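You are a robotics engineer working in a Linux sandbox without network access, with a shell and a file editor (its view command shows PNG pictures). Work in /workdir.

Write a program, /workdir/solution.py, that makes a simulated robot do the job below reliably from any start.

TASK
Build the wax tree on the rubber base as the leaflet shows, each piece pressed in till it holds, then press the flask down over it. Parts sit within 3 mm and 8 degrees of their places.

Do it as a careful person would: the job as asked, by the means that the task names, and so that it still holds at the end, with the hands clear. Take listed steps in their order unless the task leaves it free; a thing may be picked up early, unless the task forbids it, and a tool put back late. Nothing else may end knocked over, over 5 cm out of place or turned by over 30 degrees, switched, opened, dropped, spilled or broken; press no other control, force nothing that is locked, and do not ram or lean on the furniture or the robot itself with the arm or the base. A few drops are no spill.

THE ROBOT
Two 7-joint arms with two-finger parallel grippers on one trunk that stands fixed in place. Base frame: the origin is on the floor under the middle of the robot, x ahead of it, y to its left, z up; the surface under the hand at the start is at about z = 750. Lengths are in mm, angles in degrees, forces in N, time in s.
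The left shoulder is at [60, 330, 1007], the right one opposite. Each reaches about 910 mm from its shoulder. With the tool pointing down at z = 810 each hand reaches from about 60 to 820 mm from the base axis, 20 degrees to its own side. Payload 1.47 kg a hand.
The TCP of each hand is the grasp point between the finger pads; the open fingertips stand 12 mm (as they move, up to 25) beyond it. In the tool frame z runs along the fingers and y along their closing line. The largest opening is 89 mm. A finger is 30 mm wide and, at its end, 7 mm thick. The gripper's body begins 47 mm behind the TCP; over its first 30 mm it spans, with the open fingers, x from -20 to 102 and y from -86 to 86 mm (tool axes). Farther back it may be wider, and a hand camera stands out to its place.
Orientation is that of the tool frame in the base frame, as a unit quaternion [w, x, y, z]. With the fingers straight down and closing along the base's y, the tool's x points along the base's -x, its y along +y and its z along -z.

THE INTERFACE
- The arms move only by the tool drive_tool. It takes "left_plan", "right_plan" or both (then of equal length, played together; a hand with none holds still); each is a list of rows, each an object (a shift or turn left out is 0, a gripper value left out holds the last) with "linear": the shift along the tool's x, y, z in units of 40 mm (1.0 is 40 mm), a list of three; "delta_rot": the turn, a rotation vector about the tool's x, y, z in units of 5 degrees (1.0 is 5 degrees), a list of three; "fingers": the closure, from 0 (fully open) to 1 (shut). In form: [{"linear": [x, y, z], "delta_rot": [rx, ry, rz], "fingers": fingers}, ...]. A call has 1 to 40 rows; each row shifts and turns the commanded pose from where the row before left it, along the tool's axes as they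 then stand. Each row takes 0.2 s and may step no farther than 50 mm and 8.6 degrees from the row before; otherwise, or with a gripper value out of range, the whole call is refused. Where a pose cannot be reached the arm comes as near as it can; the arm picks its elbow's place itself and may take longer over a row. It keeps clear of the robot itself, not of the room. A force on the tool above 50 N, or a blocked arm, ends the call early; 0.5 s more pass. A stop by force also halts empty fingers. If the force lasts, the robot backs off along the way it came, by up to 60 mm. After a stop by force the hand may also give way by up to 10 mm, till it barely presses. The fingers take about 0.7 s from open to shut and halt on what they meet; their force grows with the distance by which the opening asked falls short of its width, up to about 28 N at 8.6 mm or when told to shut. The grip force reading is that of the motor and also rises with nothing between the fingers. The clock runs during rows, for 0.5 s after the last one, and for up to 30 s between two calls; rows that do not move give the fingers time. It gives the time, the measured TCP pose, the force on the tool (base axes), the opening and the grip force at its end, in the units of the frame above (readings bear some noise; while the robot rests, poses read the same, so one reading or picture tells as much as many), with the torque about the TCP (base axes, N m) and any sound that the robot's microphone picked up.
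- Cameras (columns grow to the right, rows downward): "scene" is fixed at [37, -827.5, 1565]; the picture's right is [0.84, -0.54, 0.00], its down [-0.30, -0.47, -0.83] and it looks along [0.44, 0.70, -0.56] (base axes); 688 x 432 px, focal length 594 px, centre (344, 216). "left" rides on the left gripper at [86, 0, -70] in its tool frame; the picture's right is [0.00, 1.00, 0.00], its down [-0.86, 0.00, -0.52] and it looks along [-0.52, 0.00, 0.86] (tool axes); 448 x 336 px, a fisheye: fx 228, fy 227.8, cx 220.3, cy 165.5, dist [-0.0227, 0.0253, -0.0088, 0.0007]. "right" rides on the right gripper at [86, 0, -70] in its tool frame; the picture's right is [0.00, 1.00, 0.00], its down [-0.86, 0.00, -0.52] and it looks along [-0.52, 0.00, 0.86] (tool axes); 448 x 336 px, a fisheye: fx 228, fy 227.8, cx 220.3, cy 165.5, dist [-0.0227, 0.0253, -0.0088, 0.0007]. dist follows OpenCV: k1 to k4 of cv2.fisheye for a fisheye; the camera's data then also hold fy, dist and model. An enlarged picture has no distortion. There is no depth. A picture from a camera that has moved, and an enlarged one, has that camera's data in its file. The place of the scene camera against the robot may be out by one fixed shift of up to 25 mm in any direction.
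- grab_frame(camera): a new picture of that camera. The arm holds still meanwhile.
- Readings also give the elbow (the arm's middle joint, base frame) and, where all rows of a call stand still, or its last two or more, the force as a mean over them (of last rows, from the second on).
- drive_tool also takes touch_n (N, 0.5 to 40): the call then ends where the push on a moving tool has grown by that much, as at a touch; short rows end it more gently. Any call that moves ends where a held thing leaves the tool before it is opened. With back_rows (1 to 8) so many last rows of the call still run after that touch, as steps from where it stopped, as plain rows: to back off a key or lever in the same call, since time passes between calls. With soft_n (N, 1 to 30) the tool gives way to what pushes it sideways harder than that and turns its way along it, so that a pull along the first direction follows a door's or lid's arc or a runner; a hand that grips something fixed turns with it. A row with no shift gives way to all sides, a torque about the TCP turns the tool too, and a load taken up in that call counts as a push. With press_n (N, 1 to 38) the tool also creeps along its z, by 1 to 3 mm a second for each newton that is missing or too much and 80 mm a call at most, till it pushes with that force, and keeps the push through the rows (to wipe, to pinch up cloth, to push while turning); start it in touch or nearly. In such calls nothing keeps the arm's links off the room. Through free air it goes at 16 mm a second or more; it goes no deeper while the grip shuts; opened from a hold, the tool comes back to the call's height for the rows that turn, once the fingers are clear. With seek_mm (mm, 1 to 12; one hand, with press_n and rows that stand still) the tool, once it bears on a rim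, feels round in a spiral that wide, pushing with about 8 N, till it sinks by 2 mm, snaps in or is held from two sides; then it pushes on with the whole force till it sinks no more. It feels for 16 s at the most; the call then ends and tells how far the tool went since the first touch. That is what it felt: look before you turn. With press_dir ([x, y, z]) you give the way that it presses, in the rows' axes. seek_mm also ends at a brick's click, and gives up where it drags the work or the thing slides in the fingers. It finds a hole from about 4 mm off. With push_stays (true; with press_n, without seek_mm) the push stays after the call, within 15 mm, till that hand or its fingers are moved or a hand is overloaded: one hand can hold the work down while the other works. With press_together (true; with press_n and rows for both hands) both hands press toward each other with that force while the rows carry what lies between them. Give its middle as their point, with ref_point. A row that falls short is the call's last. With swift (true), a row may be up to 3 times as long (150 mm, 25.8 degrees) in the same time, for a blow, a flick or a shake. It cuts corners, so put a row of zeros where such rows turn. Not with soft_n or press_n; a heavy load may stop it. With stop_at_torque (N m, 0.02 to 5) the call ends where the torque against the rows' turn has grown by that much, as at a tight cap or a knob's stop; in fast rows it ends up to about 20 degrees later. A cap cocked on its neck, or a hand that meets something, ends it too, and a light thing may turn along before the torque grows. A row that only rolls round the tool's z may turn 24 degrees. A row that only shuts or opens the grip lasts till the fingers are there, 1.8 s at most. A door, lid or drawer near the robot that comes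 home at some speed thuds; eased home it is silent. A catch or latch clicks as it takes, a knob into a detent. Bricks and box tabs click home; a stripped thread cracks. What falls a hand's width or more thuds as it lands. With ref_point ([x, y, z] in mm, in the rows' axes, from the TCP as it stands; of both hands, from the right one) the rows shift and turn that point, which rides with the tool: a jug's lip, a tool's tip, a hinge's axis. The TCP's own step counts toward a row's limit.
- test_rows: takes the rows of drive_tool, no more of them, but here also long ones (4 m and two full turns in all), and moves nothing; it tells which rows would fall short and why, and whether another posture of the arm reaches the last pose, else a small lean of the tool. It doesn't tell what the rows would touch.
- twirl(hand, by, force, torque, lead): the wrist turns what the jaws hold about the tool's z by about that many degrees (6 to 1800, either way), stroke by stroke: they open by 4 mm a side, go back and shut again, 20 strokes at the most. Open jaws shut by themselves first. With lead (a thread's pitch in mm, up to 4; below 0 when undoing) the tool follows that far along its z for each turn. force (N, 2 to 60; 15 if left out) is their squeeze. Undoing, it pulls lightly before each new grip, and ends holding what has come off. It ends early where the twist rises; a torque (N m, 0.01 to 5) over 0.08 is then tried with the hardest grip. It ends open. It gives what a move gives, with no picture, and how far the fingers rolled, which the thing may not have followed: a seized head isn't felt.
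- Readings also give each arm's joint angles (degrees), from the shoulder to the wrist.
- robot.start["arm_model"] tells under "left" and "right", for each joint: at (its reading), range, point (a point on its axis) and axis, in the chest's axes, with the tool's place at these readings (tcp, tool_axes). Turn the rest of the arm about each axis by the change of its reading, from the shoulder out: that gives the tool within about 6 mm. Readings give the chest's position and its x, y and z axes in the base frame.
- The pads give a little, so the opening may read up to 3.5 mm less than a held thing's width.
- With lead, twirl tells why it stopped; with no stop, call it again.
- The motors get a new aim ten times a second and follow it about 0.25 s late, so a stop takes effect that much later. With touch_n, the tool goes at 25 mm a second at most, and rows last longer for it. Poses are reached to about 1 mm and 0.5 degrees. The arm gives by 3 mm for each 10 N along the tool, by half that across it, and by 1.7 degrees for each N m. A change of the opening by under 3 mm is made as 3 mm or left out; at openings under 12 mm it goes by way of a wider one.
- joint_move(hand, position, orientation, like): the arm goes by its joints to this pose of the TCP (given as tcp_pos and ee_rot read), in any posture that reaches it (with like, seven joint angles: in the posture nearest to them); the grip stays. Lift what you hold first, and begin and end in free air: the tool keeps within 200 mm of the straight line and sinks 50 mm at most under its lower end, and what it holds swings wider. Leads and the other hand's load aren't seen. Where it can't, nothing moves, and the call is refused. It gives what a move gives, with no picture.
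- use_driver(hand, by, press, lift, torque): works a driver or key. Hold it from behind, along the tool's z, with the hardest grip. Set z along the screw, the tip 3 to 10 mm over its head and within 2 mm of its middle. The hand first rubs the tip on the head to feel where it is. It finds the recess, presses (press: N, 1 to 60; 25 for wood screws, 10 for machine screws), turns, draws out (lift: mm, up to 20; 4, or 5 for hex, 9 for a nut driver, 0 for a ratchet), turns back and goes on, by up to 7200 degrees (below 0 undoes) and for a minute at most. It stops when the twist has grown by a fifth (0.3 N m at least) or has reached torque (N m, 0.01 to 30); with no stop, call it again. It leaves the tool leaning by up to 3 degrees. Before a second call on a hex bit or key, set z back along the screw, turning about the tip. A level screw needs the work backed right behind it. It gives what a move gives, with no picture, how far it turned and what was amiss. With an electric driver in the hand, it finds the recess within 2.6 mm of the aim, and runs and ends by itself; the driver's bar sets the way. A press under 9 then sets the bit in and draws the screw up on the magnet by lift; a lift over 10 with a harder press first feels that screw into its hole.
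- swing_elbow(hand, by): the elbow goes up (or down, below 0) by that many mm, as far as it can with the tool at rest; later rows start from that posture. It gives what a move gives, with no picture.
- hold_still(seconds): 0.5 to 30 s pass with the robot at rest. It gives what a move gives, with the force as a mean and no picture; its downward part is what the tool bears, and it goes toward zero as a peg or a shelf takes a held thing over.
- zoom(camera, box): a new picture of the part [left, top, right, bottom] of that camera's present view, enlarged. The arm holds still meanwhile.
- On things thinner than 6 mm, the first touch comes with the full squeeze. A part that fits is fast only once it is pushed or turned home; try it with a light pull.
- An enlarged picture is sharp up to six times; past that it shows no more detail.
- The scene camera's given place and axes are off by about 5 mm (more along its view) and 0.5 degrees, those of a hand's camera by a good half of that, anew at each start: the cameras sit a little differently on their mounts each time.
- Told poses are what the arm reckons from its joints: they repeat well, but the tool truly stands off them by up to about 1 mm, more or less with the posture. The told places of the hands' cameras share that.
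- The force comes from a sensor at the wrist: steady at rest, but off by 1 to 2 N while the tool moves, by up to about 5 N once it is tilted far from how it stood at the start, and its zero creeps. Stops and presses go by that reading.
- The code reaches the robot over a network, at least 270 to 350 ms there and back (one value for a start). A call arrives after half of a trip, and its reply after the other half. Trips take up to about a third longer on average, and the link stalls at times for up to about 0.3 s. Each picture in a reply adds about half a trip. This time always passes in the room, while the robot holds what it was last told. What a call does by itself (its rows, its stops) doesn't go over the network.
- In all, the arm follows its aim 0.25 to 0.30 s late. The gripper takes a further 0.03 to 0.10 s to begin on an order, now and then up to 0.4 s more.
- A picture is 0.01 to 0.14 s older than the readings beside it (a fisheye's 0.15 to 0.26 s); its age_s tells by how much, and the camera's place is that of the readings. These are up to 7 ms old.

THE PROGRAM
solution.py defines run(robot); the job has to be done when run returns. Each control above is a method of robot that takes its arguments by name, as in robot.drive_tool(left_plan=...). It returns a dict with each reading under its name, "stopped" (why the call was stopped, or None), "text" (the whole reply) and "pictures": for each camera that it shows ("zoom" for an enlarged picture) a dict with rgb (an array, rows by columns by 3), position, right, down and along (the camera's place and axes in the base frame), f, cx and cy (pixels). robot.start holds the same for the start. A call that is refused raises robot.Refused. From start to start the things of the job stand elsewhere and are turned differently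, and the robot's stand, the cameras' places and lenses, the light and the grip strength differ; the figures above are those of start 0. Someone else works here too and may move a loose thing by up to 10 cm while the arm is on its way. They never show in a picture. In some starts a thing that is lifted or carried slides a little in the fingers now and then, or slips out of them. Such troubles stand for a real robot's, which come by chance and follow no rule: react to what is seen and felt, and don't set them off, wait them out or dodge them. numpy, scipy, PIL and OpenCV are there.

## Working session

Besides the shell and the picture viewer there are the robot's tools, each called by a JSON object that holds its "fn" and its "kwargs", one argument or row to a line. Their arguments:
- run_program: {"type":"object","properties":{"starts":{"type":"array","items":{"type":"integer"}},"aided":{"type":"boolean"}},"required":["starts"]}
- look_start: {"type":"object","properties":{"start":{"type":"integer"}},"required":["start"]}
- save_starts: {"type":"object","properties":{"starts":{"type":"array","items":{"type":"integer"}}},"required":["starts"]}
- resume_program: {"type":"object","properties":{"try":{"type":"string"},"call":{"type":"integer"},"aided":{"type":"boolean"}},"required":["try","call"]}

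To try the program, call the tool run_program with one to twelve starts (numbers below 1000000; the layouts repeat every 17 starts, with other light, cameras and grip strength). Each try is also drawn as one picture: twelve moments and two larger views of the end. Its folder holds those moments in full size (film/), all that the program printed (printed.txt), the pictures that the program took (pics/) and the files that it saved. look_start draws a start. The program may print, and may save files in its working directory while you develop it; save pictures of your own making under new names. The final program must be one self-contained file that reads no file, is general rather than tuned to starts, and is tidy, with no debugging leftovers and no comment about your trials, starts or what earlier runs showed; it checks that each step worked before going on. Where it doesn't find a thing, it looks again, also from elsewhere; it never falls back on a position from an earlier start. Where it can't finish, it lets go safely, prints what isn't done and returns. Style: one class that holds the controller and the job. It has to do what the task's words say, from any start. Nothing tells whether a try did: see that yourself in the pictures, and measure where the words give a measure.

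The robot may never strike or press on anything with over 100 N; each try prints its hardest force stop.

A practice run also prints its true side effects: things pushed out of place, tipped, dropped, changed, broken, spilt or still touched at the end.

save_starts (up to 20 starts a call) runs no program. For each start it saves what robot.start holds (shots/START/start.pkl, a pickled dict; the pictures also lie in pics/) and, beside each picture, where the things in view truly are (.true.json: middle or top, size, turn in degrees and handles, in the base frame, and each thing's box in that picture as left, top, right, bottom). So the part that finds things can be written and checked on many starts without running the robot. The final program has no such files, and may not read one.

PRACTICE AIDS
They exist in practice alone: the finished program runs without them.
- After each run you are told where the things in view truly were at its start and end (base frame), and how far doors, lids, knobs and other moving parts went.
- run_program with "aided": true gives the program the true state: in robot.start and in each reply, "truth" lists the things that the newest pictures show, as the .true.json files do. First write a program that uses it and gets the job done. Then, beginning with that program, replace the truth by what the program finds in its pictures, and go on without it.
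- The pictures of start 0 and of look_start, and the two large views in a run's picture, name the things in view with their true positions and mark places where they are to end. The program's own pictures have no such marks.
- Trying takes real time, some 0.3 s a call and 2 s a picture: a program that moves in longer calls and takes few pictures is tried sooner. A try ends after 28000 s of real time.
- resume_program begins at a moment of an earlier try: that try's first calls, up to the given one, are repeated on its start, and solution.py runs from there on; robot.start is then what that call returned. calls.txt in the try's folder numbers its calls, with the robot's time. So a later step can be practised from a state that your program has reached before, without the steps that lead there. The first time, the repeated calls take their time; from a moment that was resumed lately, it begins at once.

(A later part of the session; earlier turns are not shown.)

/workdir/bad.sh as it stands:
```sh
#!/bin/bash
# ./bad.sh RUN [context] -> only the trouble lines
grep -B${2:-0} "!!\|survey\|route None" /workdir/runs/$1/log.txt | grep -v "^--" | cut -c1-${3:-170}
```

View /workdir/runs/055_start70/film.png

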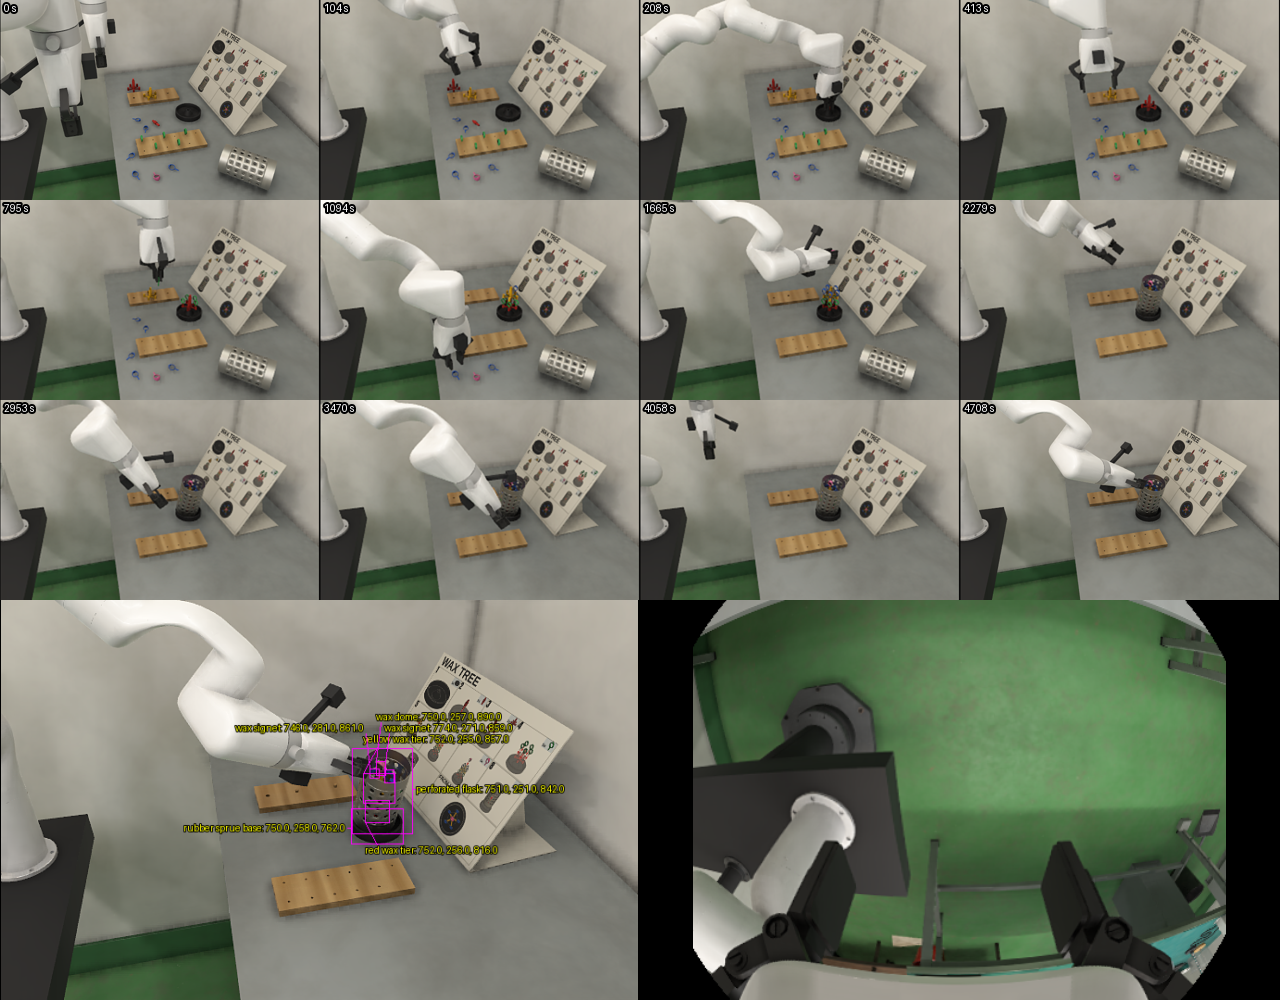

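```bash
cd /workdir; awk '($1>=946 && $1<=956)||($1>=978&&$1<=983)||($1>=1040&&$1<=1076)' runs/055_start70/log2.txt | grep -v zoom | cut -c1-200; awk -F'[][ ]' '$2>=1016 && $2<=1112' runs/055_start70/log.txt | cut -c1-175; grep -H "press_flask" runs/05[15]*/log.txt runs/046*/log.txt | grep -c "no snap"; for r in runs/05[15]* runs/046*; do n=$(grep -m1 press_flask $r/log.txt | sed 's/^\[\([0-9]*\).*/\1/'); [ -n "$n" ] && awk -v n=$n -v r=$r '$1==n-2||$1==n-1{printf "%s ", ($1==n-2? r:"") " " $4 $5 $6 $7 $8 $9 $10 $11} END{print ""}' $r/log2.txt | cut -c6-150; done
```

```text
946 drive_tool l [726.0, 285.0, 912.1] o12.8 F[0.2, 0.5, 0.3] M[-0.06, 0.01, -0.01] E[ 275  308 1212] J[   5   36    2   77  -11   59 -126] 
947 drive_tool l [721.3, 281.3, 941.9] o12.8 F[0.3, 0.4, 0.3] M[-0.05, 0.02, 0.0] E[ 266  309 1219] J[   5   34    2   76  -11   63 -126] 
948 drive_tool l [650.9, 290.7, 992.9] o12.8 F[0.4, 0.4, 0.3] M[-0.04, 0.05, 0.01] E[ 195  316 1272] J[   4   17    3   93  -11   62 -126] 
949 joint_move l [668.4, 266.0, 992.8] o12.8 F[0.4, 0.7, 0.0] M[-0.08, 0.03, -0.02] E[ 197  314 1269] J[ 6 17  0 93  0 56  0] 
950 drive_tool l [764.3, 255.4, 958.8] o12.8 F[0.2, 0.4, -0.1] M[-0.04, -0.01, -0.01] E[ 291  305 1193] J[ 6 41  0 63  0 63  0] 
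951 drive_tool l [764.3, 255.4, 959.0] o73.9 F[0.1, 0.4, 0.0] M[-0.04, -0.01, 0.0] E[ 290  304 1193] J[ 6 41  0 63  0 63  0] 
952 drive_tool l [764.6, 255.2, 938.9] o73.9 F[0.1, 0.3, 0.1] M[-0.02, -0.01, -0.01] E[ 292  305 1192] J[ 6 41  0 65  0 60  0] 
953 drive_tool l [765.0, 256.3, 929.2] o73.7 F[0.3, 1.0, 1.1] M[0.08, 0.05, -0.02] E[ 293  304 1191] J[ 6 41  0 66  0 59  0] 
954 drive_tool l [767.6, 259.9, 908.7] o78.1 F[1.8, 4.9, 7.0] M[0.16, 0.03, -0.03] E[ 295  305 1187] J[ 6 42  0 69  0 55  0] 22.0
955 drive_tool l [762.9, 251.0, 951.3] o73.9 F[0.2, 0.5, 0.0] M[-0.06, -0.01, -0.01] E[ 291  305 1194] J[ 6 41  0 64  0 62  0] 
978 drive_tool l [764.5, 254.7, 958.7] o12.1 F[0.6, 0.6, 0.1] M[-0.06, 0.04, -0.02] E[ 291  303 1193] J[ 6 41  0 63  0 63  0] 
979 drive_tool l [764.5, 254.9, 959.2] o74.4 F[0.6, 0.5, 0.1] M[-0.04, 0.05, -0.02] E[ 290  305 1192] J[ 6 41  0 63  0 64  0] 
980 drive_tool l [764.5, 255.7, 938.7] o74.4 F[0.3, 0.6, 0.0] M[-0.07, 0.02, -0.02] E[ 290  305 1192] J[ 6 41  0 66  0 60  0] 
981 drive_tool l [765.5, 255.2, 929.5] o74.4 F[0.2, 0.5, 1.3] M[-0.03, 0.06, 0.0] E[ 293  304 1189] J[ 6 41  0 66  0 59  0] 
982 drive_tool l [765.6, 257.7, 900.5] o75.2 F[-0.4, 2.5, 4.2] M[0.07, 0.06, -0.05] E[ 296  304 1186] J[ 6 42  0 69  0 55  0] 22.0
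983 drive_tool l [764.2, 253.1, 957.1] o73.9 F[0.5, 0.3, 0.1] M[-0.01, 0.05, -0.01] E[ 289  303 1193] J[ 6 40  0 63  0 63  0] 
1041 drive_tool l [722.3, 222.3, 929.2] o5.9 F[0.6, 0.6, -3.5] M[-0.15, 0.15, -0.01] E[ 263  310 1222] J[  5  33   1  80  11  55 -47] 
1043 drive_tool l [721.7, 221.7, 925.1] o5.9 F[0.7, 0.6, -3.6] M[-0.14, 0.17, -0.02] E[ 262  308 1224] J[  5  33   1  81  11  54 -47] 
1045 drive_tool l [721.8, 221.7, 925.2] o5.9 F[0.7, 0.6, -3.5] M[-0.14, 0.18, -0.02] E[ 262  308 1224] J[  5  33   1  81  11  54 -47] 
1046 drive_tool l [721.7, 221.2, 908.4] o5.9 F[0.5, 0.5, -3.4] M[-0.13, 0.15, -0.02] E[ 266  308 1220] J[  5  34   1  83  11  52 -47] 
1048 drive_tool l [722.1, 220.9, 909.4] o12.8 F[0.6, 0.5, -0.1] M[-0.06, 0.05, -0.03] E[ 267  307 1219] J[  5  34   1  82  11  53 -47] 
1049 drive_tool l [717.5, 227.4, 938.5] o12.8 F[0.5, 0.4, -0.2] M[-0.05, 0.02, -0.02] E[ 257  311 1228] J[  5  31   1  81  10  56 -47] 
1050 drive_tool l [657.7, 232.6, 993.1] o12.8 F[0.7, 0.5, 0.3] M[-0.04, 0.07, -0.03] E[ 196  317 1270] J[  4  17   1  94  10  58 -46] 
1051 joint_move l [667.3, 258.4, 992.2] o12.8 F[0.5, 0.3, -0.1] M[-0.04, 0.05, -0.01] E[ 199  313 1270] J[ 6 17  0 93  0 57  0] 
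1052 drive_tool l [762.2, 248.8, 959.4] o12.8 F[0.6, 0.4, 0.0] M[-0.04, 0.08, 0.0] E[ 288  303 1195] J[ 6 40  0 64  0 63  0] 
1053 drive_tool l [762.4, 248.7, 960.3] o73.9 F[0.6, 0.3, 0.2] M[-0.02, 0.06, 0.0] E[ 287  303 1197] J[ 6 40  0 64  0 63  0] 
1054 drive_tool l [762.5, 248.2, 939.1] o73.9 F[0.5, 0.6, 0.3] M[-0.05, 0.05, 0.0] E[ 289  302 1194] J[ 6 40  0 66  0 60  0] 
1055 drive_tool l [763.5, 247.9, 929.4] o73.9 F[0.1, 0.6, 0.7] M[-0.04, 0.06, 0.01] E[ 291  302 1192] J[ 6 41  0 67  0 59  0] 
1056 drive_tool l [764.6, 250.4, 903.4] o77.7 F[1.6, 3.4, 4.2] M[-0.03, 0.15, -0.06] E[ 294  301 1187] J[ 6 42  0 69  0 55  0] 22.0
1057 drive_tool l [761.3, 245.0, 955.3] o73.7 F[0.5, 0.4, 0.1] M[-0.04, 0.05, 0.0] E[ 287  302 1195] J[ 7 40  0 64  0 62  0] 
1059 drive_tool l [667.3, 256.5, 985.9] o73.7 F[0.8, 0.3, 0.0] M[-0.02, 0.09, 0.0] E[ 198  313 1269] J[ 7 17  0 94  0 55  0] 
1060 joint_move l [599.7, 223.7, 1003.0] o73.7 F[0.4, 0.2, 0.4] M[-0.04, 0.07, 0.05] E[ 185  271 1271] J[ 25  17  -1  93 -32  78  58] 
1061 joint_move l [601.6, 168.5, 1005.4] o73.7 F[0.3, 0.3, 0.8] M[-0.11, 0.08, 0.03] E[ 186  219 1253] J[ 42  24  -2  99 -68  87 124] 
1062 drive_tool l [672.2, 107.2, 966.0] o73.7 F[0.3, 0.2, 0.6] M[-0.09, 0.06, 0.06] E[ 243  165 1172] J[ 42  45  -2  72 -66  89 119] 
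1063 drive_tool l [672.2, 107.2, 965.9] o88.4 F[0.3, 0.3, 0.5] M[-0.09, 0.06, 0.06] E[ 243  165 1172] J[ 42  45  -2  72 -66  89 119] 
1065 drive_tool l [601.6, 168.3, 1006.1] o88.9 F[0.3, 0.2, 0.5] M[-0.08, 0.05, 0.05] E[ 185  219 1253] J[ 42  24  -2  99 -67  86 124] 
1066 joint_move l [611.6, 234.8, 1000.1] o88.9 F[0.5, 0.2, 0.3] M[-0.04, 0.06, 0.05] E[ 188  276 1270] J[ 23  17   0  93 -35  75  68] 
1067 joint_move l [680.3, 292.3, 981.0] o88.9 F[0.3, 0.7, -0.2] M[-0.09, 0.03, -0.01] E[ 202  318 1268] J[ 4 18  0 95 -5 51 20] 
1068 drive_tool l [680.3, 292.5, 981.2] o20.0 F[0.4, 0.5, 0.2] M[-0.05, 0.05, 0.0] E[ 200  318 1269] J[ 4 18  0 95 -5 51 20] 
1069 drive_tool l [731.3, 286.7, 950.8] o20.0 F[0.6, 0.7, 0.3] M[-0.09, 0.07, -0.02] E[ 252  314 1232] J[ 4 30  0 82 -4 53 20] 
1071 drive_tool l [735.8, 284.0, 925.9] o20.0 F[0.7, 0.7, 0.6] M[-0.08, 0.1, 0.0] E[ 259  305 1225] J[ 7 32 -2 83 -9 50 23] 
1073 drive_tool l [740.2, 286.8, 911.1] o20.0 F[0.5, 0.6, 0.4] M[-0.08, 0.07, 0.0] E[ 266  305 1220] J[ 7 34 -2 83 -9 48 23] 
1074 drive_tool l [740.4, 285.8, 911.2] o6.8 F[1.4, -0.6, 0.4] M[-0.28, 0.07, 0.0] E[ 265  305 1220] J[ 7 34 -1 83 -9 48 23] 
1075 drive_tool l [741.3, 287.0, 1056.2] o0.0 F[0.6, 0.8, 0.2] M[-0.1, 0.07, -0.01] E[ 258  306 1228] J[ 7 31 -1 63 -7 70 20] 
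1076 drive_tool l [741.1, 287.0, 1076.0] o0.0 F[0.5, 0.8, 0.2] M[-0.11, 0.06, -0.02] E[ 262  306 1224] J[ 7 32 -1 58 -7 74 19] 
[1016 2061] survey None missing 0 wall 638 front 781 (46s)
[1016 2061] === part 15 flask
[1020 2088]   fit sight_thing | m1.25 n0 s1 -4.2 -5.4 -1.4 -2.0 2.6 0.2
[1020 2088]  still_seated True  (9s)
[1020 2088] locate  flask [756.8 247.6 831. ] tilt 1 s0.00 m1.25 (9s)
[1020 2088] route  flask home 15 grasps left z[ 0.2 -0.2 -1. ] take[  6  34   0  81  11  52 -45] put[  5  34   0  82  12  52 -47] (2s)
[1025 2098]   fit sight_thing | m1.20 n0 s1 -0.4 -0.6 -0.5 -1.7 -0.3 -0.0
[1027 2102]   fit sight_thing | m1.10 n0 s0 0.1 0.1 0.4 0.3 -0.2 0.1
[1029 2106]  pick True l [722.4 222.2 908.3] o5.9 F[1.3 0.2 0.2] (8s)
[1031 2114]   fit examine | m0.83 n0 s0 -0.8 0.0 -0.6 0.2 -0.0 -0.6
[1031 2114]  lift True l [ 724.8  223.5 1067.2] o5.9 F[ 0.5  0.6 -3.6] (5s)
[1034 2117]   fit tree_stays | m0.85 n898 s697 -2.2 -6.9 0.0 0.1 -0.0 -1.1
[1036 2120]   fit sight_up | m0.95 n79 s73 -0.0 -0.2 -0.0 0.0 0.0 -0.1 | m0.77 n0 s0 -1.0 0.1 -0.1 0.1 0.0 -0.9
[1038 2125]   fit sight_up | m1.00 n58 s58 0.2 -0.6 0.0 0.0 0.0 0.0 | m0.79 n0 s0 -1.0 0.1 -0.3 0.2 0.1 -0.7
[1040 2130]   fit sight_up | m0.99 n68 s66 -0.2 -0.0 0.0 0.0 -0.0 0.1 | m0.87 n0 s0 -1.1 0.1 -0.2 -0.0 0.3 -0.8
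[1042 2134]   fit sight_up | m0.98 n111 s108 -0.2 0.3 0.0 0.0 0.0 0.0 | m0.88 n0 s0 -1.2 0.1 0.1 0.1 0.1 -0.8
[1044 2137]   fit sight_up | m0.98 n118 s115 0.3 -0.3 0.0 0.0 0.0 0.0 | m0.90 n0 s0 -1.2 0.1 0.1 0.2 0.1 -0.7
[1046 2145]   lower False l [721.7 221.2 908.4] o5.9 F[ 0.5  0.5 -3.4] tip[-0.   0.2  6.5] (3s)
[1047 2145]   fit sight_up | m0.98 n122 s119 -0.0 0.1 0.0 0.0 0.0 0.2 | m0.86 n0 s0 -1.2 0.1 -0.1 0.3 0.1 -0.7
[1047 2145]   sits True l [721.8 221.3 908.4] o5.9 F[ 0.5  0.5 -3.4] tip[ 0.  -0.   6.5] (0s)
[1047 2145]  insert True l [721.8 221.3 908.4] o5.9 F[ 0.5  0.5 -3.4] (25s)
[1055 2164]    touch row 18
[1055 2164]   lower True l [763.5 247.9 929.4] o73.9 F[0.1 0.6 0.7] (2s)
[1056 2167]   press None l [764.6 250.4 903.4] o77.7 F[1.6 3.4 4.2] !! no snap (3s)
[1057 2169]  press_flask None l [761.3 245.  955.3] o73.7 F[0.5 0.4 0.1] !! no snap (9s)
[1058 2169]  fit sight_thing | m1.30 n0 s1 -0.1 -1.0 -3.6 0.1 -1.3 0.1
[1058 2169] move !! False l [761.4 245.1 955.1] o73.7 F[0.5 0.4 0.1] (50s)
[1058 2169] recover None l [761.4 245.1 955.1] o73.7 F[0.5 0.4 0.1] (0s)
[1058 2169] === part 15 flask
[1064 2180]   fit sight_thing | m1.29 n0 s1 -0.0 -0.2 0.4 -0.7 1.3 0.1
[1064 2180]  still_seated True  (5s)
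[1064 2180] locate  flask [754.9 248.  831. ] tilt 1 s0.00 m1.29 (5s)
[1064 2180] route  flask home 15 grasps left z[ 0.3  0.1 -1. ] take[ 4 34  0 83 -5 47 20] put[ 4 34  0 82 -5 48 20] (1s)
[1070 2191]   fit sight_thing | m1.20 n0 s1 -1.0 6.9 1.3 3.9 -0.3 0.2
[1072 2195]   fit sight_thing | m1.04 n0 s0 0.0 0.1 0.1 0.0 -0.0 0.0
[1074 2199]  pick True l [740.4 285.8 911.2] o6.8 F[ 1.4 -0.6  0.4] (9s)
[1075 2206]   !! stopped drive_tool stopped in row 30 (left hand): the held thing left the tool; the commanded pose is now the measured one
[1075 2206]   heard: pop  [('heard', 'pop')]
[1075 2206]  lift !! False l [ 741.3  287.  1056.2] o0.0 F[0.6 0.8 0.2] (4s)
[1075 2206] move !! False l [ 741.3  287.  1056.2] o0.0 F[0.6 0.8 0.2] (13s)
[1078 2212] recover None l [ 733.3  283.6 1104.7] o12.8 F[0.5 0.6 0. ] (2s)
[1107 2257] survey None missing 0 wall 638 front 781 (35s)
[1107 2257] === part 15 flask
[1110 2280] locate None  (10s)
3
051_start51 [456.0,164.7,925.9]o70.8F[-1.4,1.1,17.0]M[0.15,  [451.7,167.2,940.1]o73.9F[-0.1,0.0,-0.2]M[0.02, 
051_start52 [622.1,168.4,926.6]o74.2F[-1.1,1.1,1.7]M[-0.11,  [625.7,174.7,919.3]o78.1F[-1.1,9.3,15.3]M[0.56, 
051_start53 [762.3,254.7,928.9]o73.9F[-0.4,-0.4,1.1]M[0.06,  [763.2,256.3,906.3]o72.3F[-1.8,-0.1,4.1]M[0.09, 
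051_start54 [663.2,164.2,927.4]o74.1F[-0.2,-1.9,0.7]M[0.32,  [667.4,172.3,919.5]o74.8F[-0.1,7.1,12.7]M[0.63, 
051_start55 [629.2,29.5,926.9]o74.0F[0.2,-0.4,1.6]M[0.03,  [626.4,20.1,918.8]o74.5F[-4.9,-7.6,14.7]M[-0.35, 
051_start56 [693.6,180.1,926.5]o68.0F[-5.5,1.4,22.0]M[0.12,  [691.2,180.7,939.2]o73.7F[-0.1,-0.3,0.5]M[0.05, 
051_start57 [592.0,126.5,921.8]o80.3F[-3.1,1.3,18.3]M[0.19,  [589.5,126.2,940.6]o73.7F[0.3,-0.9,1.3]M[0.14, 
051_start58 [604.6,197.0,922.6]o76.5F[-6.8,1.4,20.8]M[0.0,  [600.7,198.8,938.9]o73.4F[-0.4,0.2,0.1]M[-0.02, 
051_start59 [676.7,88.9,927.2]o74.1F[0.8,-0.6,1.6]M[0.11,  [681.3,95.6,918.1]o77.1F[2.3,7.3,14.3]M[0.45, 
051_start60 [599.6,123.8,922.7]o77.7F[-5.8,1.5,21.4]M[0.16,  [596.6,125.8,933.0]o74.4F[-0.4,-1.3,0.8]M[0.2, 
051_start61 [728.4,81.7,928.6]o74.3F[-2.1,1.6,1.6]M[-0.19,  [732.7,88.9,912.0]o74.0F[-1.5,8.8,10.9]M[0.18, 
051_start62 [570.5,229.9,927.1]o74.0F[-0.6,-0.7,0.6]M[0.14,  [573.9,236.8,919.1]o77.6F[-1.7,7.4,12.6]M[0.61, 
055_start64 [659.5,221.4,926.7]o74.1F[0.5,0.6,1.5]M[-0.05,  [661.9,228.0,919.7]o78.0F[-2.2,8.3,15.1]M[0.41, 
055_start65 [650.9,146.1,924.6]o74.0F[-4.2,2.1,17.9]M[0.0,  [650.8,147.0,926.5]o68.8F[-0.4,0.7,4.2]M[-0.01, 
055_start66 [380.3,80.3,926.1]o68.2F[-5.5,3.4,24.8]M[0.14,  [377.5,84.0,935.7]o73.5F[0.1,-0.3,0.3]M[0.04, 
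055_start67 [606.6,121.9,925.2]o75.2F[-5.8,0.7,16.8]M[0.1,  [603.4,125.1,939.5]o73.9F[-0.8,-0.1,-0.2]M[0.04, 
055_start68 [455.6,165.9,919.6]o86.0F[-0.3,-0.6,9.6]M[-0.2,  [453.4,166.7,927.3]o69.1F[-0.8,0.3,1.1]M[-0.16, 
055_start69 [623.6,163.7,926.4]o69.3F[-4.4,-1.0,18.5]M[-0.13,  [621.2,167.9,936.7]o74.5F[0.2,-0.1,0.1]M[0.06, 
055_start70 [765.0,256.3,929.2]o73.7F[0.3,1.0,1.1]M[0.08,  [767.6,259.9,908.7]o78.1F[1.8,4.9,7.0]M[0.16, 
055_start71 [662.9,169.2,924.4]o75.6F[-7.4,1.8,22.6]M[0.02,  [660.7,169.9,934.5]o75.1F[-0.1,0.1,1.6]M[0.0, 
055_start72 [631.0,28.2,927.2]o74.0F[-1.1,-0.6,2.5]M[0.11,  [628.0,19.0,919.4]o74.9F[-6.9,-8.0,15.5]M[-0.24, 
055_start73 [695.7,177.4,926.3]o68.1F[-6.9,1.5,23.2]M[0.11,  [691.6,178.6,935.3]o74.4F[0.1,-0.4,0.0]M[0.03, 
055_start74 [592.2,125.2,926.5]o73.9F[0.2,-1.0,0.8]M[0.17,  [591.5,117.9,918.5]o77.7F[-4.4,-6.7,12.4]M[-0.28, 
046_start40 [590.9,124.6,926.5]o74.1F[-1.1,0.4,1.7]M[-0.04,  [592.4,125.0,925.7]o72.0F[-6.3,3.9,21.7]M[0.31, 
046_start42 [675.3,94.5,926.8]o73.9F[0.4,1.5,0.3]M[-0.19,  [676.3,94.5,926.0]o72.0F[-4.8,4.0,21.6]M[-0.02, 
046_start45 [568.8,231.4,925.8]o71.9F[-7.5,0.9,23.9]M[-0.05,  [564.9,233.6,934.2]o74.4F[1.1,-0.6,-1.1]M[0.04, 
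046_start46 [628.2,84.3,917.8]o87.5F[-0.6,1.1,12.4]M[-0.04,  [628.5,83.9,926.2]o68.9F[-1.2,1.1,4.4]M[-0.07, 
046_start47 [658.9,217.7,922.8]o78.4F[-4.6,1.8,19.3]M[-0.18,  [655.7,219.1,932.2]o74.0F[0.7,1.1,-0.5]M[-0.17, 
046_start48 [654.3,146.7,927.1]o74.0F[-0.4,0.0,1.6]M[0.01,  [658.6,154.1,918.9]o78.0F[-0.5,8.5,14.0]M[0.53, 
046_start49 [383.2,79.2,923.6]o77.1F[-1.1,1.2,14.1]M[0.12,  [380.6,81.7,926.1]o74.1F[0.5,1.0,1.5]M[0.02, 
046_start50 [607.0,119.9,924.6]o73.3F[-6.7,0.4,21.8]M[-0.07,  [605.4,124.5,928.0]o74.3F[0.3,0.0,0.0]M[0.0, 
```

```bash
cd /workdir; cat src/c_vision2.py; grep -n FLASK src/b_shapes.py src/a_geo.py
```

```text
# ---------------------------------------------------------------- finding things

# How each kind of thing can lie: its tilt, the height of what it rests on, and its roll.
RESTING = {'stem': [(90, 0, 0)],
           'signet': [(85, 0, 0), (68, 0, 90), (140, 0, 90)],
           'dome': [(82, 0, 0), (68, 0, 90), (140, 0, 90)],
           'band': [(0, 5, 0), (88, 0, 0), (68, 0, 90)],
           'red tier': [(0, 0, 0), (0, BOARD_HEIGHT, 0), (-110, 0, 0)],
           'yellow tier': [(0, 0, 0), (0, BOARD_HEIGHT, 0), (-114, 0, 0)]}


def pixel_grid(view, spacing=1):
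    rows, columns = np.mgrid[:view.size[0]:spacing, :view.size[1]:spacing]
    return np.dstack([columns, rows]) + (spacing - 1) / 2


def screen_off(view, screens):
    """Adds screens to a view, and notes which of its pixels are still free of them."""
    view.screens = view.screens + screens
    spots = at_height(view, pixel_grid(view, 4), TABLE + 10)
    hidden = screened(view, spots.reshape(-1, 3)).reshape(spots.shape[:2])
    view.free = cv2.resize(np.uint8(hidden), view.size[::-1], interpolation=cv2.INTER_NEAREST) == 0


def middle(thing):
    return apply(thing.pose, thing.shape.middle)


def laid(kind, spot, yaw, tilt, support=0, roll=0):
    """The pose of a thing that rests with its middle over a spot."""
    pose = turn(Z, yaw) @ turn(Y, tilt) @ turn(Z, roll)
    shape = SHAPES[kind]
    return shift([*(spot - apply(pose, shape.middle))[:2], TABLE + support - apply(pose, shape.points)[:, 2].min()]) @ pose


def thing_at(kind, pose, doubt):
    showing = sunk(SHAPES[kind], PEG_DEPTH) if kind == 'band' and pose[2, 2] > 0.7 else SHAPES[kind]
    return Record(kind=kind, shape=SHAPES[kind], score=0.0, seat=None, **vars(body([(showing, np.eye(4))], pose, doubt)))


def patches(view, colour):
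    """The patches of a colour that have the size of a part, as masks."""
    scale = project(view, at_height(view, np.array(view.size[::-1]) / 2, TABLE))[1] / view.f
    share = likeness(view, colour) * view.free
    coloured = share > {'blue': 0.15, 'yellow': 0.2}.get(colour, 0.4)
    gap = 12 if colour == 'yellow' else 4
    count, labels = cv2.connectedComponents(cv2.dilate(np.uint8(coloured), np.ones((int(gap / scale) + 1,) * 2)))
    masks = (coloured & (labels == label) for label in range(1, count))
    return [mask for mask in masks if 25 < mask.sum() * scale ** 2 < 3000 and share[mask].max() > 0.6
            and mask[2:-2, 2:-2].sum() == mask.sum()]


def recognise(view, colour, patch):
    """The thing of that colour whose silhouette best explains a patch of the picture, with its score."""
    def centre(mask):
        moments = cv2.moments(np.uint8(mask), True)
        return np.array([moments['m10'], moments['m01']]) / max(moments['m00'], 1)

    def overlap(mask):
        return np.count_nonzero(mask & patch) / np.count_nonzero((mask & view.free) | patch)

    seen, things = centre(patch), []
    for kind, way in ((kind, way) for kind in RESTING if SHAPES[kind].colour == colour for way in RESTING[kind]):
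        shape, guesses = SHAPES[kind], []
        height = apply(laid(kind, np.zeros(3), 0, *way), shape.middle)[2]
        spot = at_height(view, seen, height)
        for yaw in np.arange(0, 360 if way[0] else shape.period, 15):
            pose = laid(kind, spot, yaw, *way)
            mask, slide = paint(view, [(shape, pose)])[0] > 0, 0
            for _ in range(3):
                step = np.int32(np.round(seen - centre(mask & view.free)))
                mask, slide = np.roll(mask, step, axis=(1, 0)), slide + step
            guesses.append((overlap(mask), shift(at_height(view, seen + slide, height) - spot) @ pose))
        lean = 15 if 'tier' in kind or way[0] > 120 else 4
        for share, pose in sorted(guesses, key=lambda guess: -guess[0])[:3]:
            thing = thing_at(kind, pose, (5, 5, lean / 3, lean, lean, 15))
            if share > 0.2:
                fit([thing], [view], (5, 4, 3, 2, 1.2))
                thing.score = overlap(paint(view, [(shape, thing.pose)])[0] > 0) * (0.5 + 0.5 * thing.match)
            things.append(thing)
    return max(things, key=lambda thing: thing.score)


def edge_field(view):
    """For each pixel how much darker it is than its surroundings, and its edge's strength along a doubled angle."""
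    tone = np.dstack([np.log(view.light + 20), 4 * view.hue])
    across, down = (cv2.Sobel(tone, cv2.CV_32F, *order, scale=1 / 8) for order in ((1, 0), (0, 1)))
    strength = (across ** 2 + down ** 2).sum(axis=2) + 0.02 ** 2
    dark = np.clip(cv2.GaussianBlur(tone[..., 0], (0, 0), view.f / 40) - tone[..., 0], -0.1, 0.3) / 0.2
    field = np.dstack([dark, (across ** 2 - down ** 2).sum(axis=2) / strength, 2 * (across * down).sum(axis=2) / strength])
    return np.float32(field * view.free[..., None])


def flask_scores(view, field, poses):
    """How well each pose of the flask fits: by the edges along its rims and sides, and by its rows of holes."""
    eye = np.einsum('nij,ni->nj', poses[:, :3, :3], view.pose[:3, 3] - poses[:, :3, 3])
    bearing = np.arctan2(eye[:, 1], eye[:, 0])[:, None]
    spread = np.arccos(FLASK_RADIUS / np.maximum(np.hypot(eye[:, 0], eye[:, 1]), FLASK_RADIUS))[:, None]

    def pixels(angle, height, radius=FLASK_RADIUS):
        local = np.stack(np.broadcast_arrays(radius * np.cos(angle), radius * np.sin(angle), height), axis=-1)
        return project(view, local @ poses[:, :3, :3].transpose(0, 2, 1) + poses[:, None, :3, 3])[0]

    def values(places):
        return sample(field, places) * in_picture(view, places)[..., None]

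    def edge(line, shown=1):
        way = np.diff(line, axis=1) @ np.array([1, 1j])
        along = values((line[:, 1:] + line[:, :-1]) / 2)[..., 1:] @ np.array([1, -1j]) * np.exp(2j * np.angle(way))
        return -np.mean(shown * along.real, axis=1)

    near = bearing + spread * np.linspace(-0.95, 0.95, 30)
    far = bearing + np.pi + (np.pi - spread) * np.linspace(-0.95, 0.95, 40)
    facing = sum(edge(pixels(bearing + side * spread, np.linspace(0, FLASK_LENGTH, 25))) for side in (1, -1))
    inside = 0
    for end, band, beyond in ((0, FLASK_BAND, -eye[:, 2:]), (FLASK_LENGTH, FLASK_LENGTH - FLASK_BAND, eye[:, 2:] - FLASK_LENGTH)):
        facing += edge(pixels(near, end)) + 0.5 * edge(pixels(near, band))
        inside += edge(pixels(far, end), beyond > 0)
        crossing = FLASK_LENGTH * (eye[:, :2] @ [1, 1j])[:, None] + beyond * FLASK_BORE * np.exp(1j * far[:, 1:])
        through = (beyond > 0) & (np.abs(crossing) < FLASK_BORE * (FLASK_LENGTH + beyond))
        if through.any():
            inside += edge(pixels(far, FLASK_LENGTH - end, FLASK_BORE), through)
    round_about = bearing + 0.7 * spread * np.linspace(-1, 1, 30)
    dark = sum(values(pixels(round_about, FLASK_LENGTH / 2 + row * FLASK_HOLE_PITCH))[..., 0] for row in range(-2, 3))
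    holes = np.abs(np.mean((dark - dark.mean(axis=1, keepdims=True)) * np.exp(1j * FLASK_HOLES * round_about), axis=1))
    outside = np.minimum(spread[:, 0], 1) ** 4
    return (outside * facing + inside) / (2 + 3 * outside), outside * holes / 2


def fit_flask(view, field, pose, doubt, about=None, by_holes=True):
    """Narrows a cloud of poses, spread by doubt about a frame or the flask's middle, down to the one that fits best."""
    doubt = np.add(doubt, 1e-4)
    random, mean, spread = np.random.default_rng(0), np.zeros(6), np.diag(doubt ** 2)
    centre = apply(pose, SHAPES['flask'].middle)
    about = shift(centre) if about is None else about
    axes, pivot, scale = about[:3, :3], about[:3, 3], project(view, centre)[1] / view.f
    for count in (1200, 600, *[300] * 6):
        changes = random.multivariate_normal(mean, spread, count)
        spins = Rotation.from_rotvec(changes[:, 3:] @ axes.T, degrees=True).as_matrix()
        poses = np.tile(pose, (len(changes), 1, 1))
        poses[:, :3, :3], poses[:, :3, 3] = spins @ pose[:3, :3], pivot + changes[:, :3] @ axes.T + spins @ (pose[:3, 3] - pivot)
        blurred = cv2.GaussianBlur(field, (0, 0), np.clip(0.15 * np.sqrt(np.trace(spread)) / scale, 1, 6))
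        edges, holes = flask_scores(view, blurred, poses)
        best = np.argsort(0.002 * np.sum((changes / doubt) ** 2, axis=1) - edges - by_holes * holes)[:18]
        spread, mean = np.cov(changes[best].T) + 0.1 * spread, changes[best].mean(axis=0)
    flask = thing_at('flask', poses[best[0]], doubt)
    flask.match, flask.score = edges[best[0]], edges[best[0]] * holes[best[0]] ** 0.25
    return flask


def find_flask(view):
    """The flask: lying where grey specks are thickest in the picture, or standing where it fits best."""
    field = edge_field(view)
    scale = (view.pose[2, 3] - TABLE - 70) / view.f
    spots = at_height(view, pixel_grid(view), TABLE + FLASK_LENGTH / 2)
    over_table = np.all((spots > MAP[0, 0] + 100 * X) & (spots < MAP[-1, -1] + 100 * Z), axis=2)
    smooth = cv2.GaussianBlur(field[..., 0], (0, 0), 2.5 / scale)
    bends = [cv2.Sobel(smooth, cv2.CV_32F, *order) for order in ((2, 0), (0, 2), (1, 1))]
    specks = np.maximum(-(bends[0] + bends[1]) - np.hypot(bends[0] - bends[1], 2 * bends[2]), 0)
    specks = cv2.GaussianBlur(specks * cv2.erode(likeness(view, 'grey'), np.ones((5, 5))), (0, 0), 25 / scale) * over_table
    spot = spots.reshape(-1, 3)[specks.argmax()]
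    spot = spot + 25 * unit(spot - view.pose[:3, 3])
    best = max((fit_flask(view, field, laid('flask', spot, yaw, 90), (10, 10, 0, 0, 0, 10)) for yaw in range(0, 180, 30)),
               key=lambda flask: flask.score)
    flasks = [fit_flask(view, field, best.pose @ shift(row * FLASK_HOLE_PITCH * Z), best.doubt / 3) for row in (-1, 0, 1)]
    standing = np.array([shift([x, y, TABLE]) for x, y, _ in [spot, *spots[::6, ::6][over_table[::6, ::6]]]])
    edges, holes = flask_scores(view, cv2.GaussianBlur(field, (0, 0), 2.5), standing)
    for _ in range(4):
        pose = standing[np.argmax(edges * holes ** 0.25)]
        edges[np.linalg.norm((standing - pose)[:, :3, 3], axis=1) < 30] = 0
        flasks.append(fit_flask(view, field, pose, (6, 6, 0, 0, 0, 0)))
    return max(flasks, key=lambda flask: flask.score)


def brightness_steps(views, spots, way):
    """How much brighter the table plane looks just beyond each spot than just before it."""
    total, count = 0, 0
    for view in views:
        before, beyond = (project(view, spots + reach * way)[0] for reach in (-4, 5))
        shown = np.prod([in_picture(view, pixels) * sample(np.float32(view.free), pixels) for pixels in (before, beyond)], axis=0)
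        total += shown * np.clip(np.log((sample(view.light, beyond) + 5) / (sample(view.light, before) + 5)), -0.3, 0.3)
        count += shown
    return total / np.maximum(count, 1)


def find_leaflet(views):
    """The pose of the middle of the leaflet's lower edge, x pointing into it; None where it doesn't show."""
    best, found = 0.08, None
    depths, sides = np.arange(520, 1000, 3.0), np.arange(-500, 800, 5.0)
    for yaw in range(-30, 31, 2):
        spots = apply(turn(Z, yaw), np.dstack(np.broadcast_arrays(depths[:, None], sides, TABLE)))
        steps = cv2.blur(np.float32(brightness_steps(views, spots, turn(Z, yaw)[:3, 0])), (int(LEAFLET_WIDTH / 5), 1),
                         borderType=cv2.BORDER_CONSTANT)
        if steps.max() > best:
            best, found = steps.max(), shift(spots.reshape(-1, 3)[steps.argmax()]) @ turn(Z, yaw)
    return found


def find_wall(views):
    """The y of the table's left edge, where the wall stands, or of as much of the table as shows."""
    sides = np.arange(440, 640, 2.0)
    spots = np.dstack(np.broadcast_arrays(np.arange(500, 880, 5.0), sides[:, None], TABLE))
    steps = np.percentile(brightness_steps(views, spots, Y), 25, axis=1)
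    return sides[steps.argmax()] - 4 if steps.max() > 0.08 else sides[-1]


MAP_CELL = 3.0
MAP = np.dstack(np.broadcast_arrays(np.arange(200, 950, MAP_CELL)[:, None], np.arange(-450, 680, MAP_CELL), TABLE + BOARD_HEIGHT))


def find_base(view):
    """The base, where a black disc of its size shows best on the table."""
    pixels = project(view, MAP)[0]
    shown = in_picture(view, pixels) * sample(np.float32(view.free), pixels)
    black = shown * sample(likeness(view, 'black'), pixels)
    radius = MAP_CELL * np.hypot(*np.mgrid[-24:25, -24:25])
    inside, around = (np.float32(zone / zone.sum()) for zone in (radius < 50, (radius > 58) & (radius < 72)))
    disc = cv2.filter2D(black, -1, inside) - cv2.filter2D(black + 0.7 * (1 - shown), -1, around)
    base = thing_at('base', shift(MAP.reshape(-1, 3)[disc.argmax()] - BOARD_HEIGHT * Z), (5, 5, 0.3, 0.1, 0.1, 0))
    fit([base], [view], (8, 5, 3, 2, 1.2))
    base.score = disc.max() * base.match
    return base


def wood_in(view):
    """For each cell of the map how much a board shows there, and whether the cell is in view."""
    top, foot = project(view, MAP)[0], project(view, MAP - BOARD_HEIGHT * Z)[0]
    shown = in_picture(view, top) * in_picture(view, foot) * sample(np.float32(view.free), top) > 0.9
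    return shown * np.minimum(sample(likeness(view, 'wood'), top), sample(likeness(view, 'wood'), foot)), shown


def board_cells(wood):
    """The cells of the map that the boards cover, filled in where things stand on them."""
    solid_wood = cv2.morphologyEx(np.uint8(wood > 0.35), cv2.MORPH_OPEN, np.ones((5, 5)))
    cells = np.zeros(wood.shape, np.uint8)
    for contour in cv2.findContours(solid_wood, cv2.RETR_EXTERNAL, cv2.CHAIN_APPROX_SIMPLE)[0]:
        if cv2.contourArea(contour) * MAP_CELL ** 2 > 1500:
            cv2.fillConvexPoly(cells, cv2.convexHull(contour), 1)
    return cells > 0


src/b_shapes.py:10:FLASK_RADIUS = 44.5
src/b_shapes.py:11:FLASK_BORE = 41.0
src/b_shapes.py:12:FLASK_LENGTH = 150.0
src/b_shapes.py:13:FLASK_ENDS = [np.eye(4), shift(FLASK_LENGTH * Z) @ turn(X, 180)]
src/b_shapes.py:14:FLASK_BAND = 22.0
src/b_shapes.py:15:FLASK_HOLES = 14
src/b_shapes.py:16:FLASK_HOLE_PITCH = 21.2
src/b_shapes.py:91:    'flask': solid('grey', [lathed([(FLASK_RADIUS, 0), (FLASK_RADIUS, FLASK_LENGTH)], 48)],
src/b_shapes.py:92:                   lathed_skin([(FLASK_RADIUS, 0), (FLASK_RADIUS, FLASK_LENGTH)], 5)),
```

```bash
cd /workdir; cat dev/flask.py; sed -n 1,62p src/d_arm.py
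```

```text
BUILD_ORDER[1], BUILD_ORDER[-1] = BUILD_ORDER[-1], BUILD_ORDER[1]; SEATS[1] = SEATS[-1]
PRESSES['stem'] = 22
MOST_SNAGS = 3
def experiment(b):
    b.add_part(); say('flask', b.add_part())
    for h in b.hands: b.park(h)
# ---------------------------------------------------------------- gripper and arm

FULL_OPENING = 88.8
# The fingers go to smaller openings than this by way of a wider one.
LEAST_OPENING = 12.5
# Shut fingers that are farther apart than this have something between them.
EMPTY = 1.8
FINGER_HALF_WIDTH = 16.0
FINGER_THICKNESS = 6.5
ELBOW_ROOM = 135.0
CAMERA = frame(np.c_[Y, unit([-0.8558, 0, -0.5174]), unit([-0.5174, 0, 0.8558])], (86.2, 0, -70))
HAND_BALLS = np.array([(0, 0, -260, 65), (0, 0, -190, 65), (0, 0, -120, 65), (88, 0, -85, 42),
                       (0, 45, -45, 40), (0, -45, -45, 40), (0, 40, 0, 25), (0, -40, 0, 25)])


def fingertip(opening):
    """How far the fingertips stand beyond the TCP; they swing on 55 mm links."""
    return np.sqrt(55 ** 2 - (opening / 2 - 8.93) ** 2) - 30.04


def finger_shape(opening):
    """The two fingers' ends as a hand camera sees them."""
    tip, pieces = fingertip(opening), []
    for half, corner, short, inner, outer in ((15, 4, 0.7, 0.25, 1), (17.2, 4, 1.2, 1, 6.4), (9.4, 9.4, 7.2, 6.4, 13.4)):
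        rim = [(half - corner + corner * np.cos(a), tip - short - corner + corner * np.sin(a))
               for a in np.linspace(0, np.pi / 2, 5)] + [(half, tip - 36)]
        slab = np.array([(side * x, opening / 2 + y, z) for side in (1, -1) for x, z in rim for y in (inner, outer)])
        pieces += [slab, slab * [1, -1, 1]]
    return solid('black', pieces, skin=np.zeros((0, 3)))


def gripper_boxes(opening):
    """Boxes (low, high) round the +y half of the hand, the finger first; the bulky ones have room to spare."""
    tip, gap = fingertip(opening), opening / 2
    return np.array([
        [(-FINGER_HALF_WIDTH, gap, tip - 48), (FINGER_HALF_WIDTH, gap + FINGER_THICKNESS, tip)],
        [(-6, gap, tip - 48), (6, gap + 13.4, tip - 6.5)],
        [(-9.5, gap, tip - 48), (9.5, gap + 13.4, tip - 10)],
        [(-20, gap, -55), (20, gap + 24, tip - 34)],
        [(-14, 0, -85), (14, gap + 52, -18)],
        [(-28, 0, -100), (30, 56, -42)],
        [(-66, 0, -135), (0, 26, -66)],
        [(-46, 0, -160), (46, 54, -80)],
        [(62, 0, -112), (116, 26, -52)],
        [(0, 0, -160), (95, 14, -90)],
        [(-58, 0, -305), (58, 58, -145)]], float)


def hand_screens(tool, opening, count=None):
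    """The first so many of the hand's boxes, from the fingers back, as screens that hide what lies behind them."""
    boxes = gripper_boxes(opening)[:count]
    boxes[4, 0, 1], boxes[5, 1] = opening / 2, (20, 90, -47)
    boxes += np.array([[-0.7], [0.7]])
    return [(tool, np.minimum(*box * side), np.maximum(*box * side)) for box in boxes for side in ([1, 1, 1], [1, -1, 1])]


def clearance(tools, opening, points, most=15.0):
    """For each tool pose the least distance from the hand to the points; below zero where they meet."""
    boxes = gripper_boxes(opening)
    middles, halves = np.float32(boxes.mean(axis=1)), np.float32(boxes[:, 1] - boxes[:, 0]) / 2
    points = np.float32(points)
    least = np.full(len(tools), most)
```

```bash
cd /workdir; ./bad.sh 055_start71 0 170 | head -70; for n in 64 65 66 67 68 69 72 73 74; do echo "--$n"; ./bad.sh 055_start$n 0 130 | grep -v "survey None missing 0\|recover None\|move !!" | head -14; done
```

```text
[2 4]  !! stopped joint_move stopped (left hand): the arm was blocked; the commanded pose is now the measured one
[42 67] survey None missing 0 wall 634 front 676 (232s)
[56 125]  pick !! False l [624.6 296.7 818.8] o19.2 F[ 1.1 -0.8  0.3] (5s)
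[56 125] move !! False l [624.6 296.7 818.8] o19.2 F[ 1.1 -0.8  0.3] (5s)
[109 240]   !! stopped drive_tool stopped in row 4 (left hand): the held thing left the tool; the commanded pose is now the measured one
[109 240]  insert !! False l [654.9 188.7 911.4] o0.0 F[ 1.8 -1.   0.6] (6s)
[109 240]  lift !! False l [654.9 188.7 911.4] o0.0 F[ 1.8 -1.   0.6] (0s)
[109 240] move !! False l [654.9 188.7 911.4] o0.0 F[ 1.8 -1.   0.6] (19s)
[115 253]  !! REFUSED joint_move it found no way there; nothing moved
[144 299] survey None missing 0 wall 634 front 676 (76s)
[248 553] survey None missing 1 wall 634 front 676 (247s)
[350 806] survey None missing 1 wall 634 front 676 (416s)
[410 970] survey None missing 0 wall 634 front 676 (137s)
[488 1157]   !! stopped joint_move stopped (left hand): the held thing left the tool; the commanded pose is now the measured one
[488 1157]  insert !! False l [ 557.8  317.  1043.3] o0.0 F[ 0.3 -5.3 -0.4] (2s)
[488 1157]  lift !! False l [ 557.8  317.  1043.3] o0.0 F[ 0.3 -5.3 -0.4] (0s)
[488 1157] move !! False l [ 557.8  317.  1043.3] o0.0 F[ 0.3 -5.3 -0.4] (12s)
[599 1378]    !! REFUSED joint_move it found no way there; nothing moved
[648 1475]   GRIP !! lost m0.00 [0. 0. 0. 0. 0. 0.]
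[648 1475]  insert !! False l [675.1 145.8 868.7] o4.8 F[ 0.2 -0.3  0.3] (35s)
[661 1506]   GRIP !! lost m0.00 [0. 0. 0. 0. 0. 0.]
[661 1506]  insert !! False l [675.5 145.2 868.5] o4.8 F[ 0.3 -0.3  0.8] (18s)
[674 1537]   GRIP !! lost m0.02 [0. 0. 0. 0. 0. 0.]
[674 1537]  insert !! False l [675.3 145.8 868.4] o4.8 F[ 0.3 -0.2  0.4] (19s)
[687 1568]   GRIP !! lost m0.01 [0. 0. 0. 0. 0. 0.]
[687 1568]  insert !! False l [675.3 144.7 868.6] o4.8 F[ 0.5 -0.1  0.8] (18s)
[688 1575] move !! False l [676.2 144.8 893.8] o4.8 F[ 0.4 -0.3  0.4] (124s)
[753 1720]  !! REFUSED joint_move it found no way there; nothing moved
[944 2084]  pick !! False l [659.6 170.6 960.1] o14.9 F[ 0.6 -0.2  0.7] (8s)
[944 2084] move !! False l [659.6 170.6 960.1] o14.9 F[ 0.6 -0.2  0.7] (8s)
[999 2190]   !! REFUSED joint_move it found no way there; nothing moved
[1000 2193]   !! stopped joint_move stopped (left hand): the held thing left the tool; the commanded pose is now the measured one
[1000 2193]  insert !! False l [412.3 166.2 987.1] o0.0 F[ 0.5 -0.3  0.5] (3s)
[1000 2193]  lift !! False l [412.3 166.2 987.1] o0.0 F[ 0.5 -0.3  0.5] (0s)
[1000 2193] move !! False l [412.3 166.2 987.1] o0.0 F[ 0.5 -0.3  0.5] (15s)
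[1021 2237]   !! REFUSED joint_move it found no way there; nothing moved
[1068 2327] route None signet (11s)
[1092 2389]  insert !! False l [667.8 128.5 892.5] o19.9 F[ 0.7 -0.6  1.1] (9s)
[1099 2404]  insert !! False l [666.4 128.  892.4] o19.9 F[ 0.7 -0.6  1. ] (6s)
[1106 2418]  insert !! False l [667.6 128.1 892.1] o19.9 F[ 0.6 -0.6  0.8] (6s)
[1113 2432]  insert !! False l [667.4 128.1 891.9] o19.9 F[ 0.5 -0.4  0.9] (6s)
[1115 2436] move !! False l [667.5 128.4 916.7] o19.9 F[ 0.2 -0.5  0.9] (49s)
[1156 2512] survey None missing 0 wall 634 front 676 (40s)
[1371 2976]   !! stopped drive_tool stopped in row 7 (left hand): the held thing left the tool; the commanded pose is now the measured one
[1371 2976]  set_down !! False l [637.5 312.  969.6] o0.0 F[ 0.2 -0.4  1.5] (1s)
[1371 2976] move !! False l [637.5 312.  969.6] o0.0 F[ 0.2 -0.4  1.5] (12s)
[1538 3344]   !! stopped drive_tool stopped in row 4 (left hand): the held thing left the tool; the commanded pose is now the measured one
--64
--65
[712 1373]   !! REFUSED joint_move it found no way there; nothing moved
[848 1655]  pick !! False l [543.1 161.7 948. ] o19.6 F[0.6 0.3 0. ] (7s)
[890 1757]   !! stopped drive_tool stopped in row 2 (left hand): the held thing left the tool; the commanded pose is now the measu
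--66
[652 1263]   !! REFUSED joint_move it found no way there; nothing moved
[653 1265]   !! REFUSED joint_move it found no way there; nothing moved
[653 1265]   !! REFUSED joint_move it found no way there; nothing moved
[653 1265]  insert !! False l [ 350.1  148.7 1009.1] o20.3 F[ 0.2 -0.5 -1.1] (5s)
[655 1268]   !! REFUSED joint_move it found no way there; nothing moved
[655 1268]   !! REFUSED joint_move it found no way there; nothing moved
[660 1279]    !! REFUSED joint_move it found no way there; nothing moved
[661 1282]    !! REFUSED joint_move it found no way there; nothing moved
[662 1284]    !! REFUSED joint_move it found no way there; nothing moved
[663 1286]    !! REFUSED joint_move it found no way there; nothing moved
[664 1286]   GRIP !! lost m0.24 [0. 0. 0. 0. 0. 0.]
[664 1286]  insert !! False l [338.5  88.6 898.8] o8.8 F[ 0.7 -0.8 -1.4] (15s)
[664 1286]  lift !! False l [338.5  88.6 898.8] o8.8 F[ 0.7 -0.8 -1.4] (0s)
[668 1297]   !! REFUSED joint_move it found no way there; nothing moved
--67
[780 1522]   !! REFUSED joint_move it found no way there; nothing moved
[838 1659]   !! stopped drive_tool stopped in row 5 (left hand): the held thing left the tool; the commanded pose is now the measu
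--68
[425 824]    !! REFUSED joint_move it found no way there; nothing moved
[871 1750]   !! stopped drive_tool stopped in row 2 (left hand): the held thing left the tool; the commanded pose is now the measu
--69
[1 3]  !! stopped joint_move stopped (left hand): the arm was blocked; the commanded pose is now the measured one
[2 5]  !! stopped joint_move stopped (left hand): the arm was blocked; the commanded pose is now the measured one
[278 534]  !! REFUSED joint_move it found no way there; nothing moved
[543 1078]   GRIP !! lost m0.00 [0. 0. 0. 0. 0. 0.]
[543 1078]  insert !! False l [625.1 211.6 894.9] o8.4 F[ 2.2  0.  -0.4] (17s)
[543 1078]  lift !! False l [625.1 211.6 894.9] o8.4 F[ 2.2  0.  -0.4] (0s)
[607 1223]   sits !! False l [619.4 211.7 867.6] o19.9 F[2.2 0.4 1.1] tip[ 8.2 25.7 98.5] (0s)
[607 1223]  insert !! False l [619.4 211.7 867.6] o19.9 F[2.2 0.4 1.1] (46s)
[610 1230]  !! REFUSED joint_move it found no way there; nothing moved
[763 1549]   !! stopped drive_tool stopped in row 8 (left hand): the held thing left the tool; the commanded pose is now the measu
[763 1549]  insert !! False l [438.2 -81.  991.4] o0.0 F[ 0.5  0.2 -0.1] (1s)
[763 1549]  lift !! False l [438.2 -81.  991.4] o0.0 F[ 0.5  0.2 -0.1] (0s)
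[999 2054]  pick !! False l [540.3 119.3 947.8] o19.6 F[ 0.4 -0.1 -0.5] (9s)
[1044 2158]   !! stopped drive_tool stopped in row 5 (left hand): the held thing left the tool; the commanded pose is now the meas
--72
[349 656]  pick !! False l [ 599.2 -126.1  837.7] o12.8 F[0.4 0.1 0.3] (7s)
--73
[519 1011]   GRIP !! lost m0.06 [0. 0. 0. 0. 0. 0.]
[519 1011]  insert !! False l [689.5 222.6 894.5] o8.9 F[-0.3  0.2 -0.1] (11s)
[519 1011]  lift !! False l [689.5 222.6 894.5] o8.9 F[-0.3  0.2 -0.1] (0s)
[669 1326]   !! REFUSED joint_move it found no way there; nothing moved
[714 1420]  pick !! False r [ 693.1 -190.9  790.5] o27.8 F[-1.   1.7  0.8] (8s)
[902 1831]   !! stopped drive_tool stopped in row 5 (left hand): the held thing left the tool; the commanded pose is now the measu
--74
[146 281]   sits !! False l [587.5 128.  843.1] o12.8 F[-0.4 -0.9 -0.8] tip[ 0.4  0.1 46.1] (0s)
[146 281]  insert !! False l [587.5 128.  843.1] o12.8 F[-0.4 -0.9 -0.8] (27s)
[292 562]   GRIP !! lost m0.00 [0. 0. 0. 0. 0. 0.]
[292 562]  insert !! False l [593.5  96.1 868.3] o4.9 F[ 0.3 -0.3  0. ] (21s)
[305 592]   GRIP !! lost m0.00 [0. 0. 0. 0. 0. 0.]
[305 592]  insert !! False l [595.2  96.3 868. ] o4.9 F[ 0.2 -0.3  0.2] (19s)
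[318 620]   GRIP !! lost m0.00 [0. 0. 0. 0. 0. 0.]
[318 620]  insert !! False l [594.2  96.  868. ] o4.9 F[ 0.7 -0.2  0. ] (21s)
[331 651]   GRIP !! lost m0.00 [0. 0. 0. 0. 0. 0.]
[331 651]  insert !! False l [594.1  96.4 868. ] o4.9 F[ 0.5  0.  -0.2] (18s)
[471 932]   !! REFUSED joint_move it found no way there; nothing moved
```

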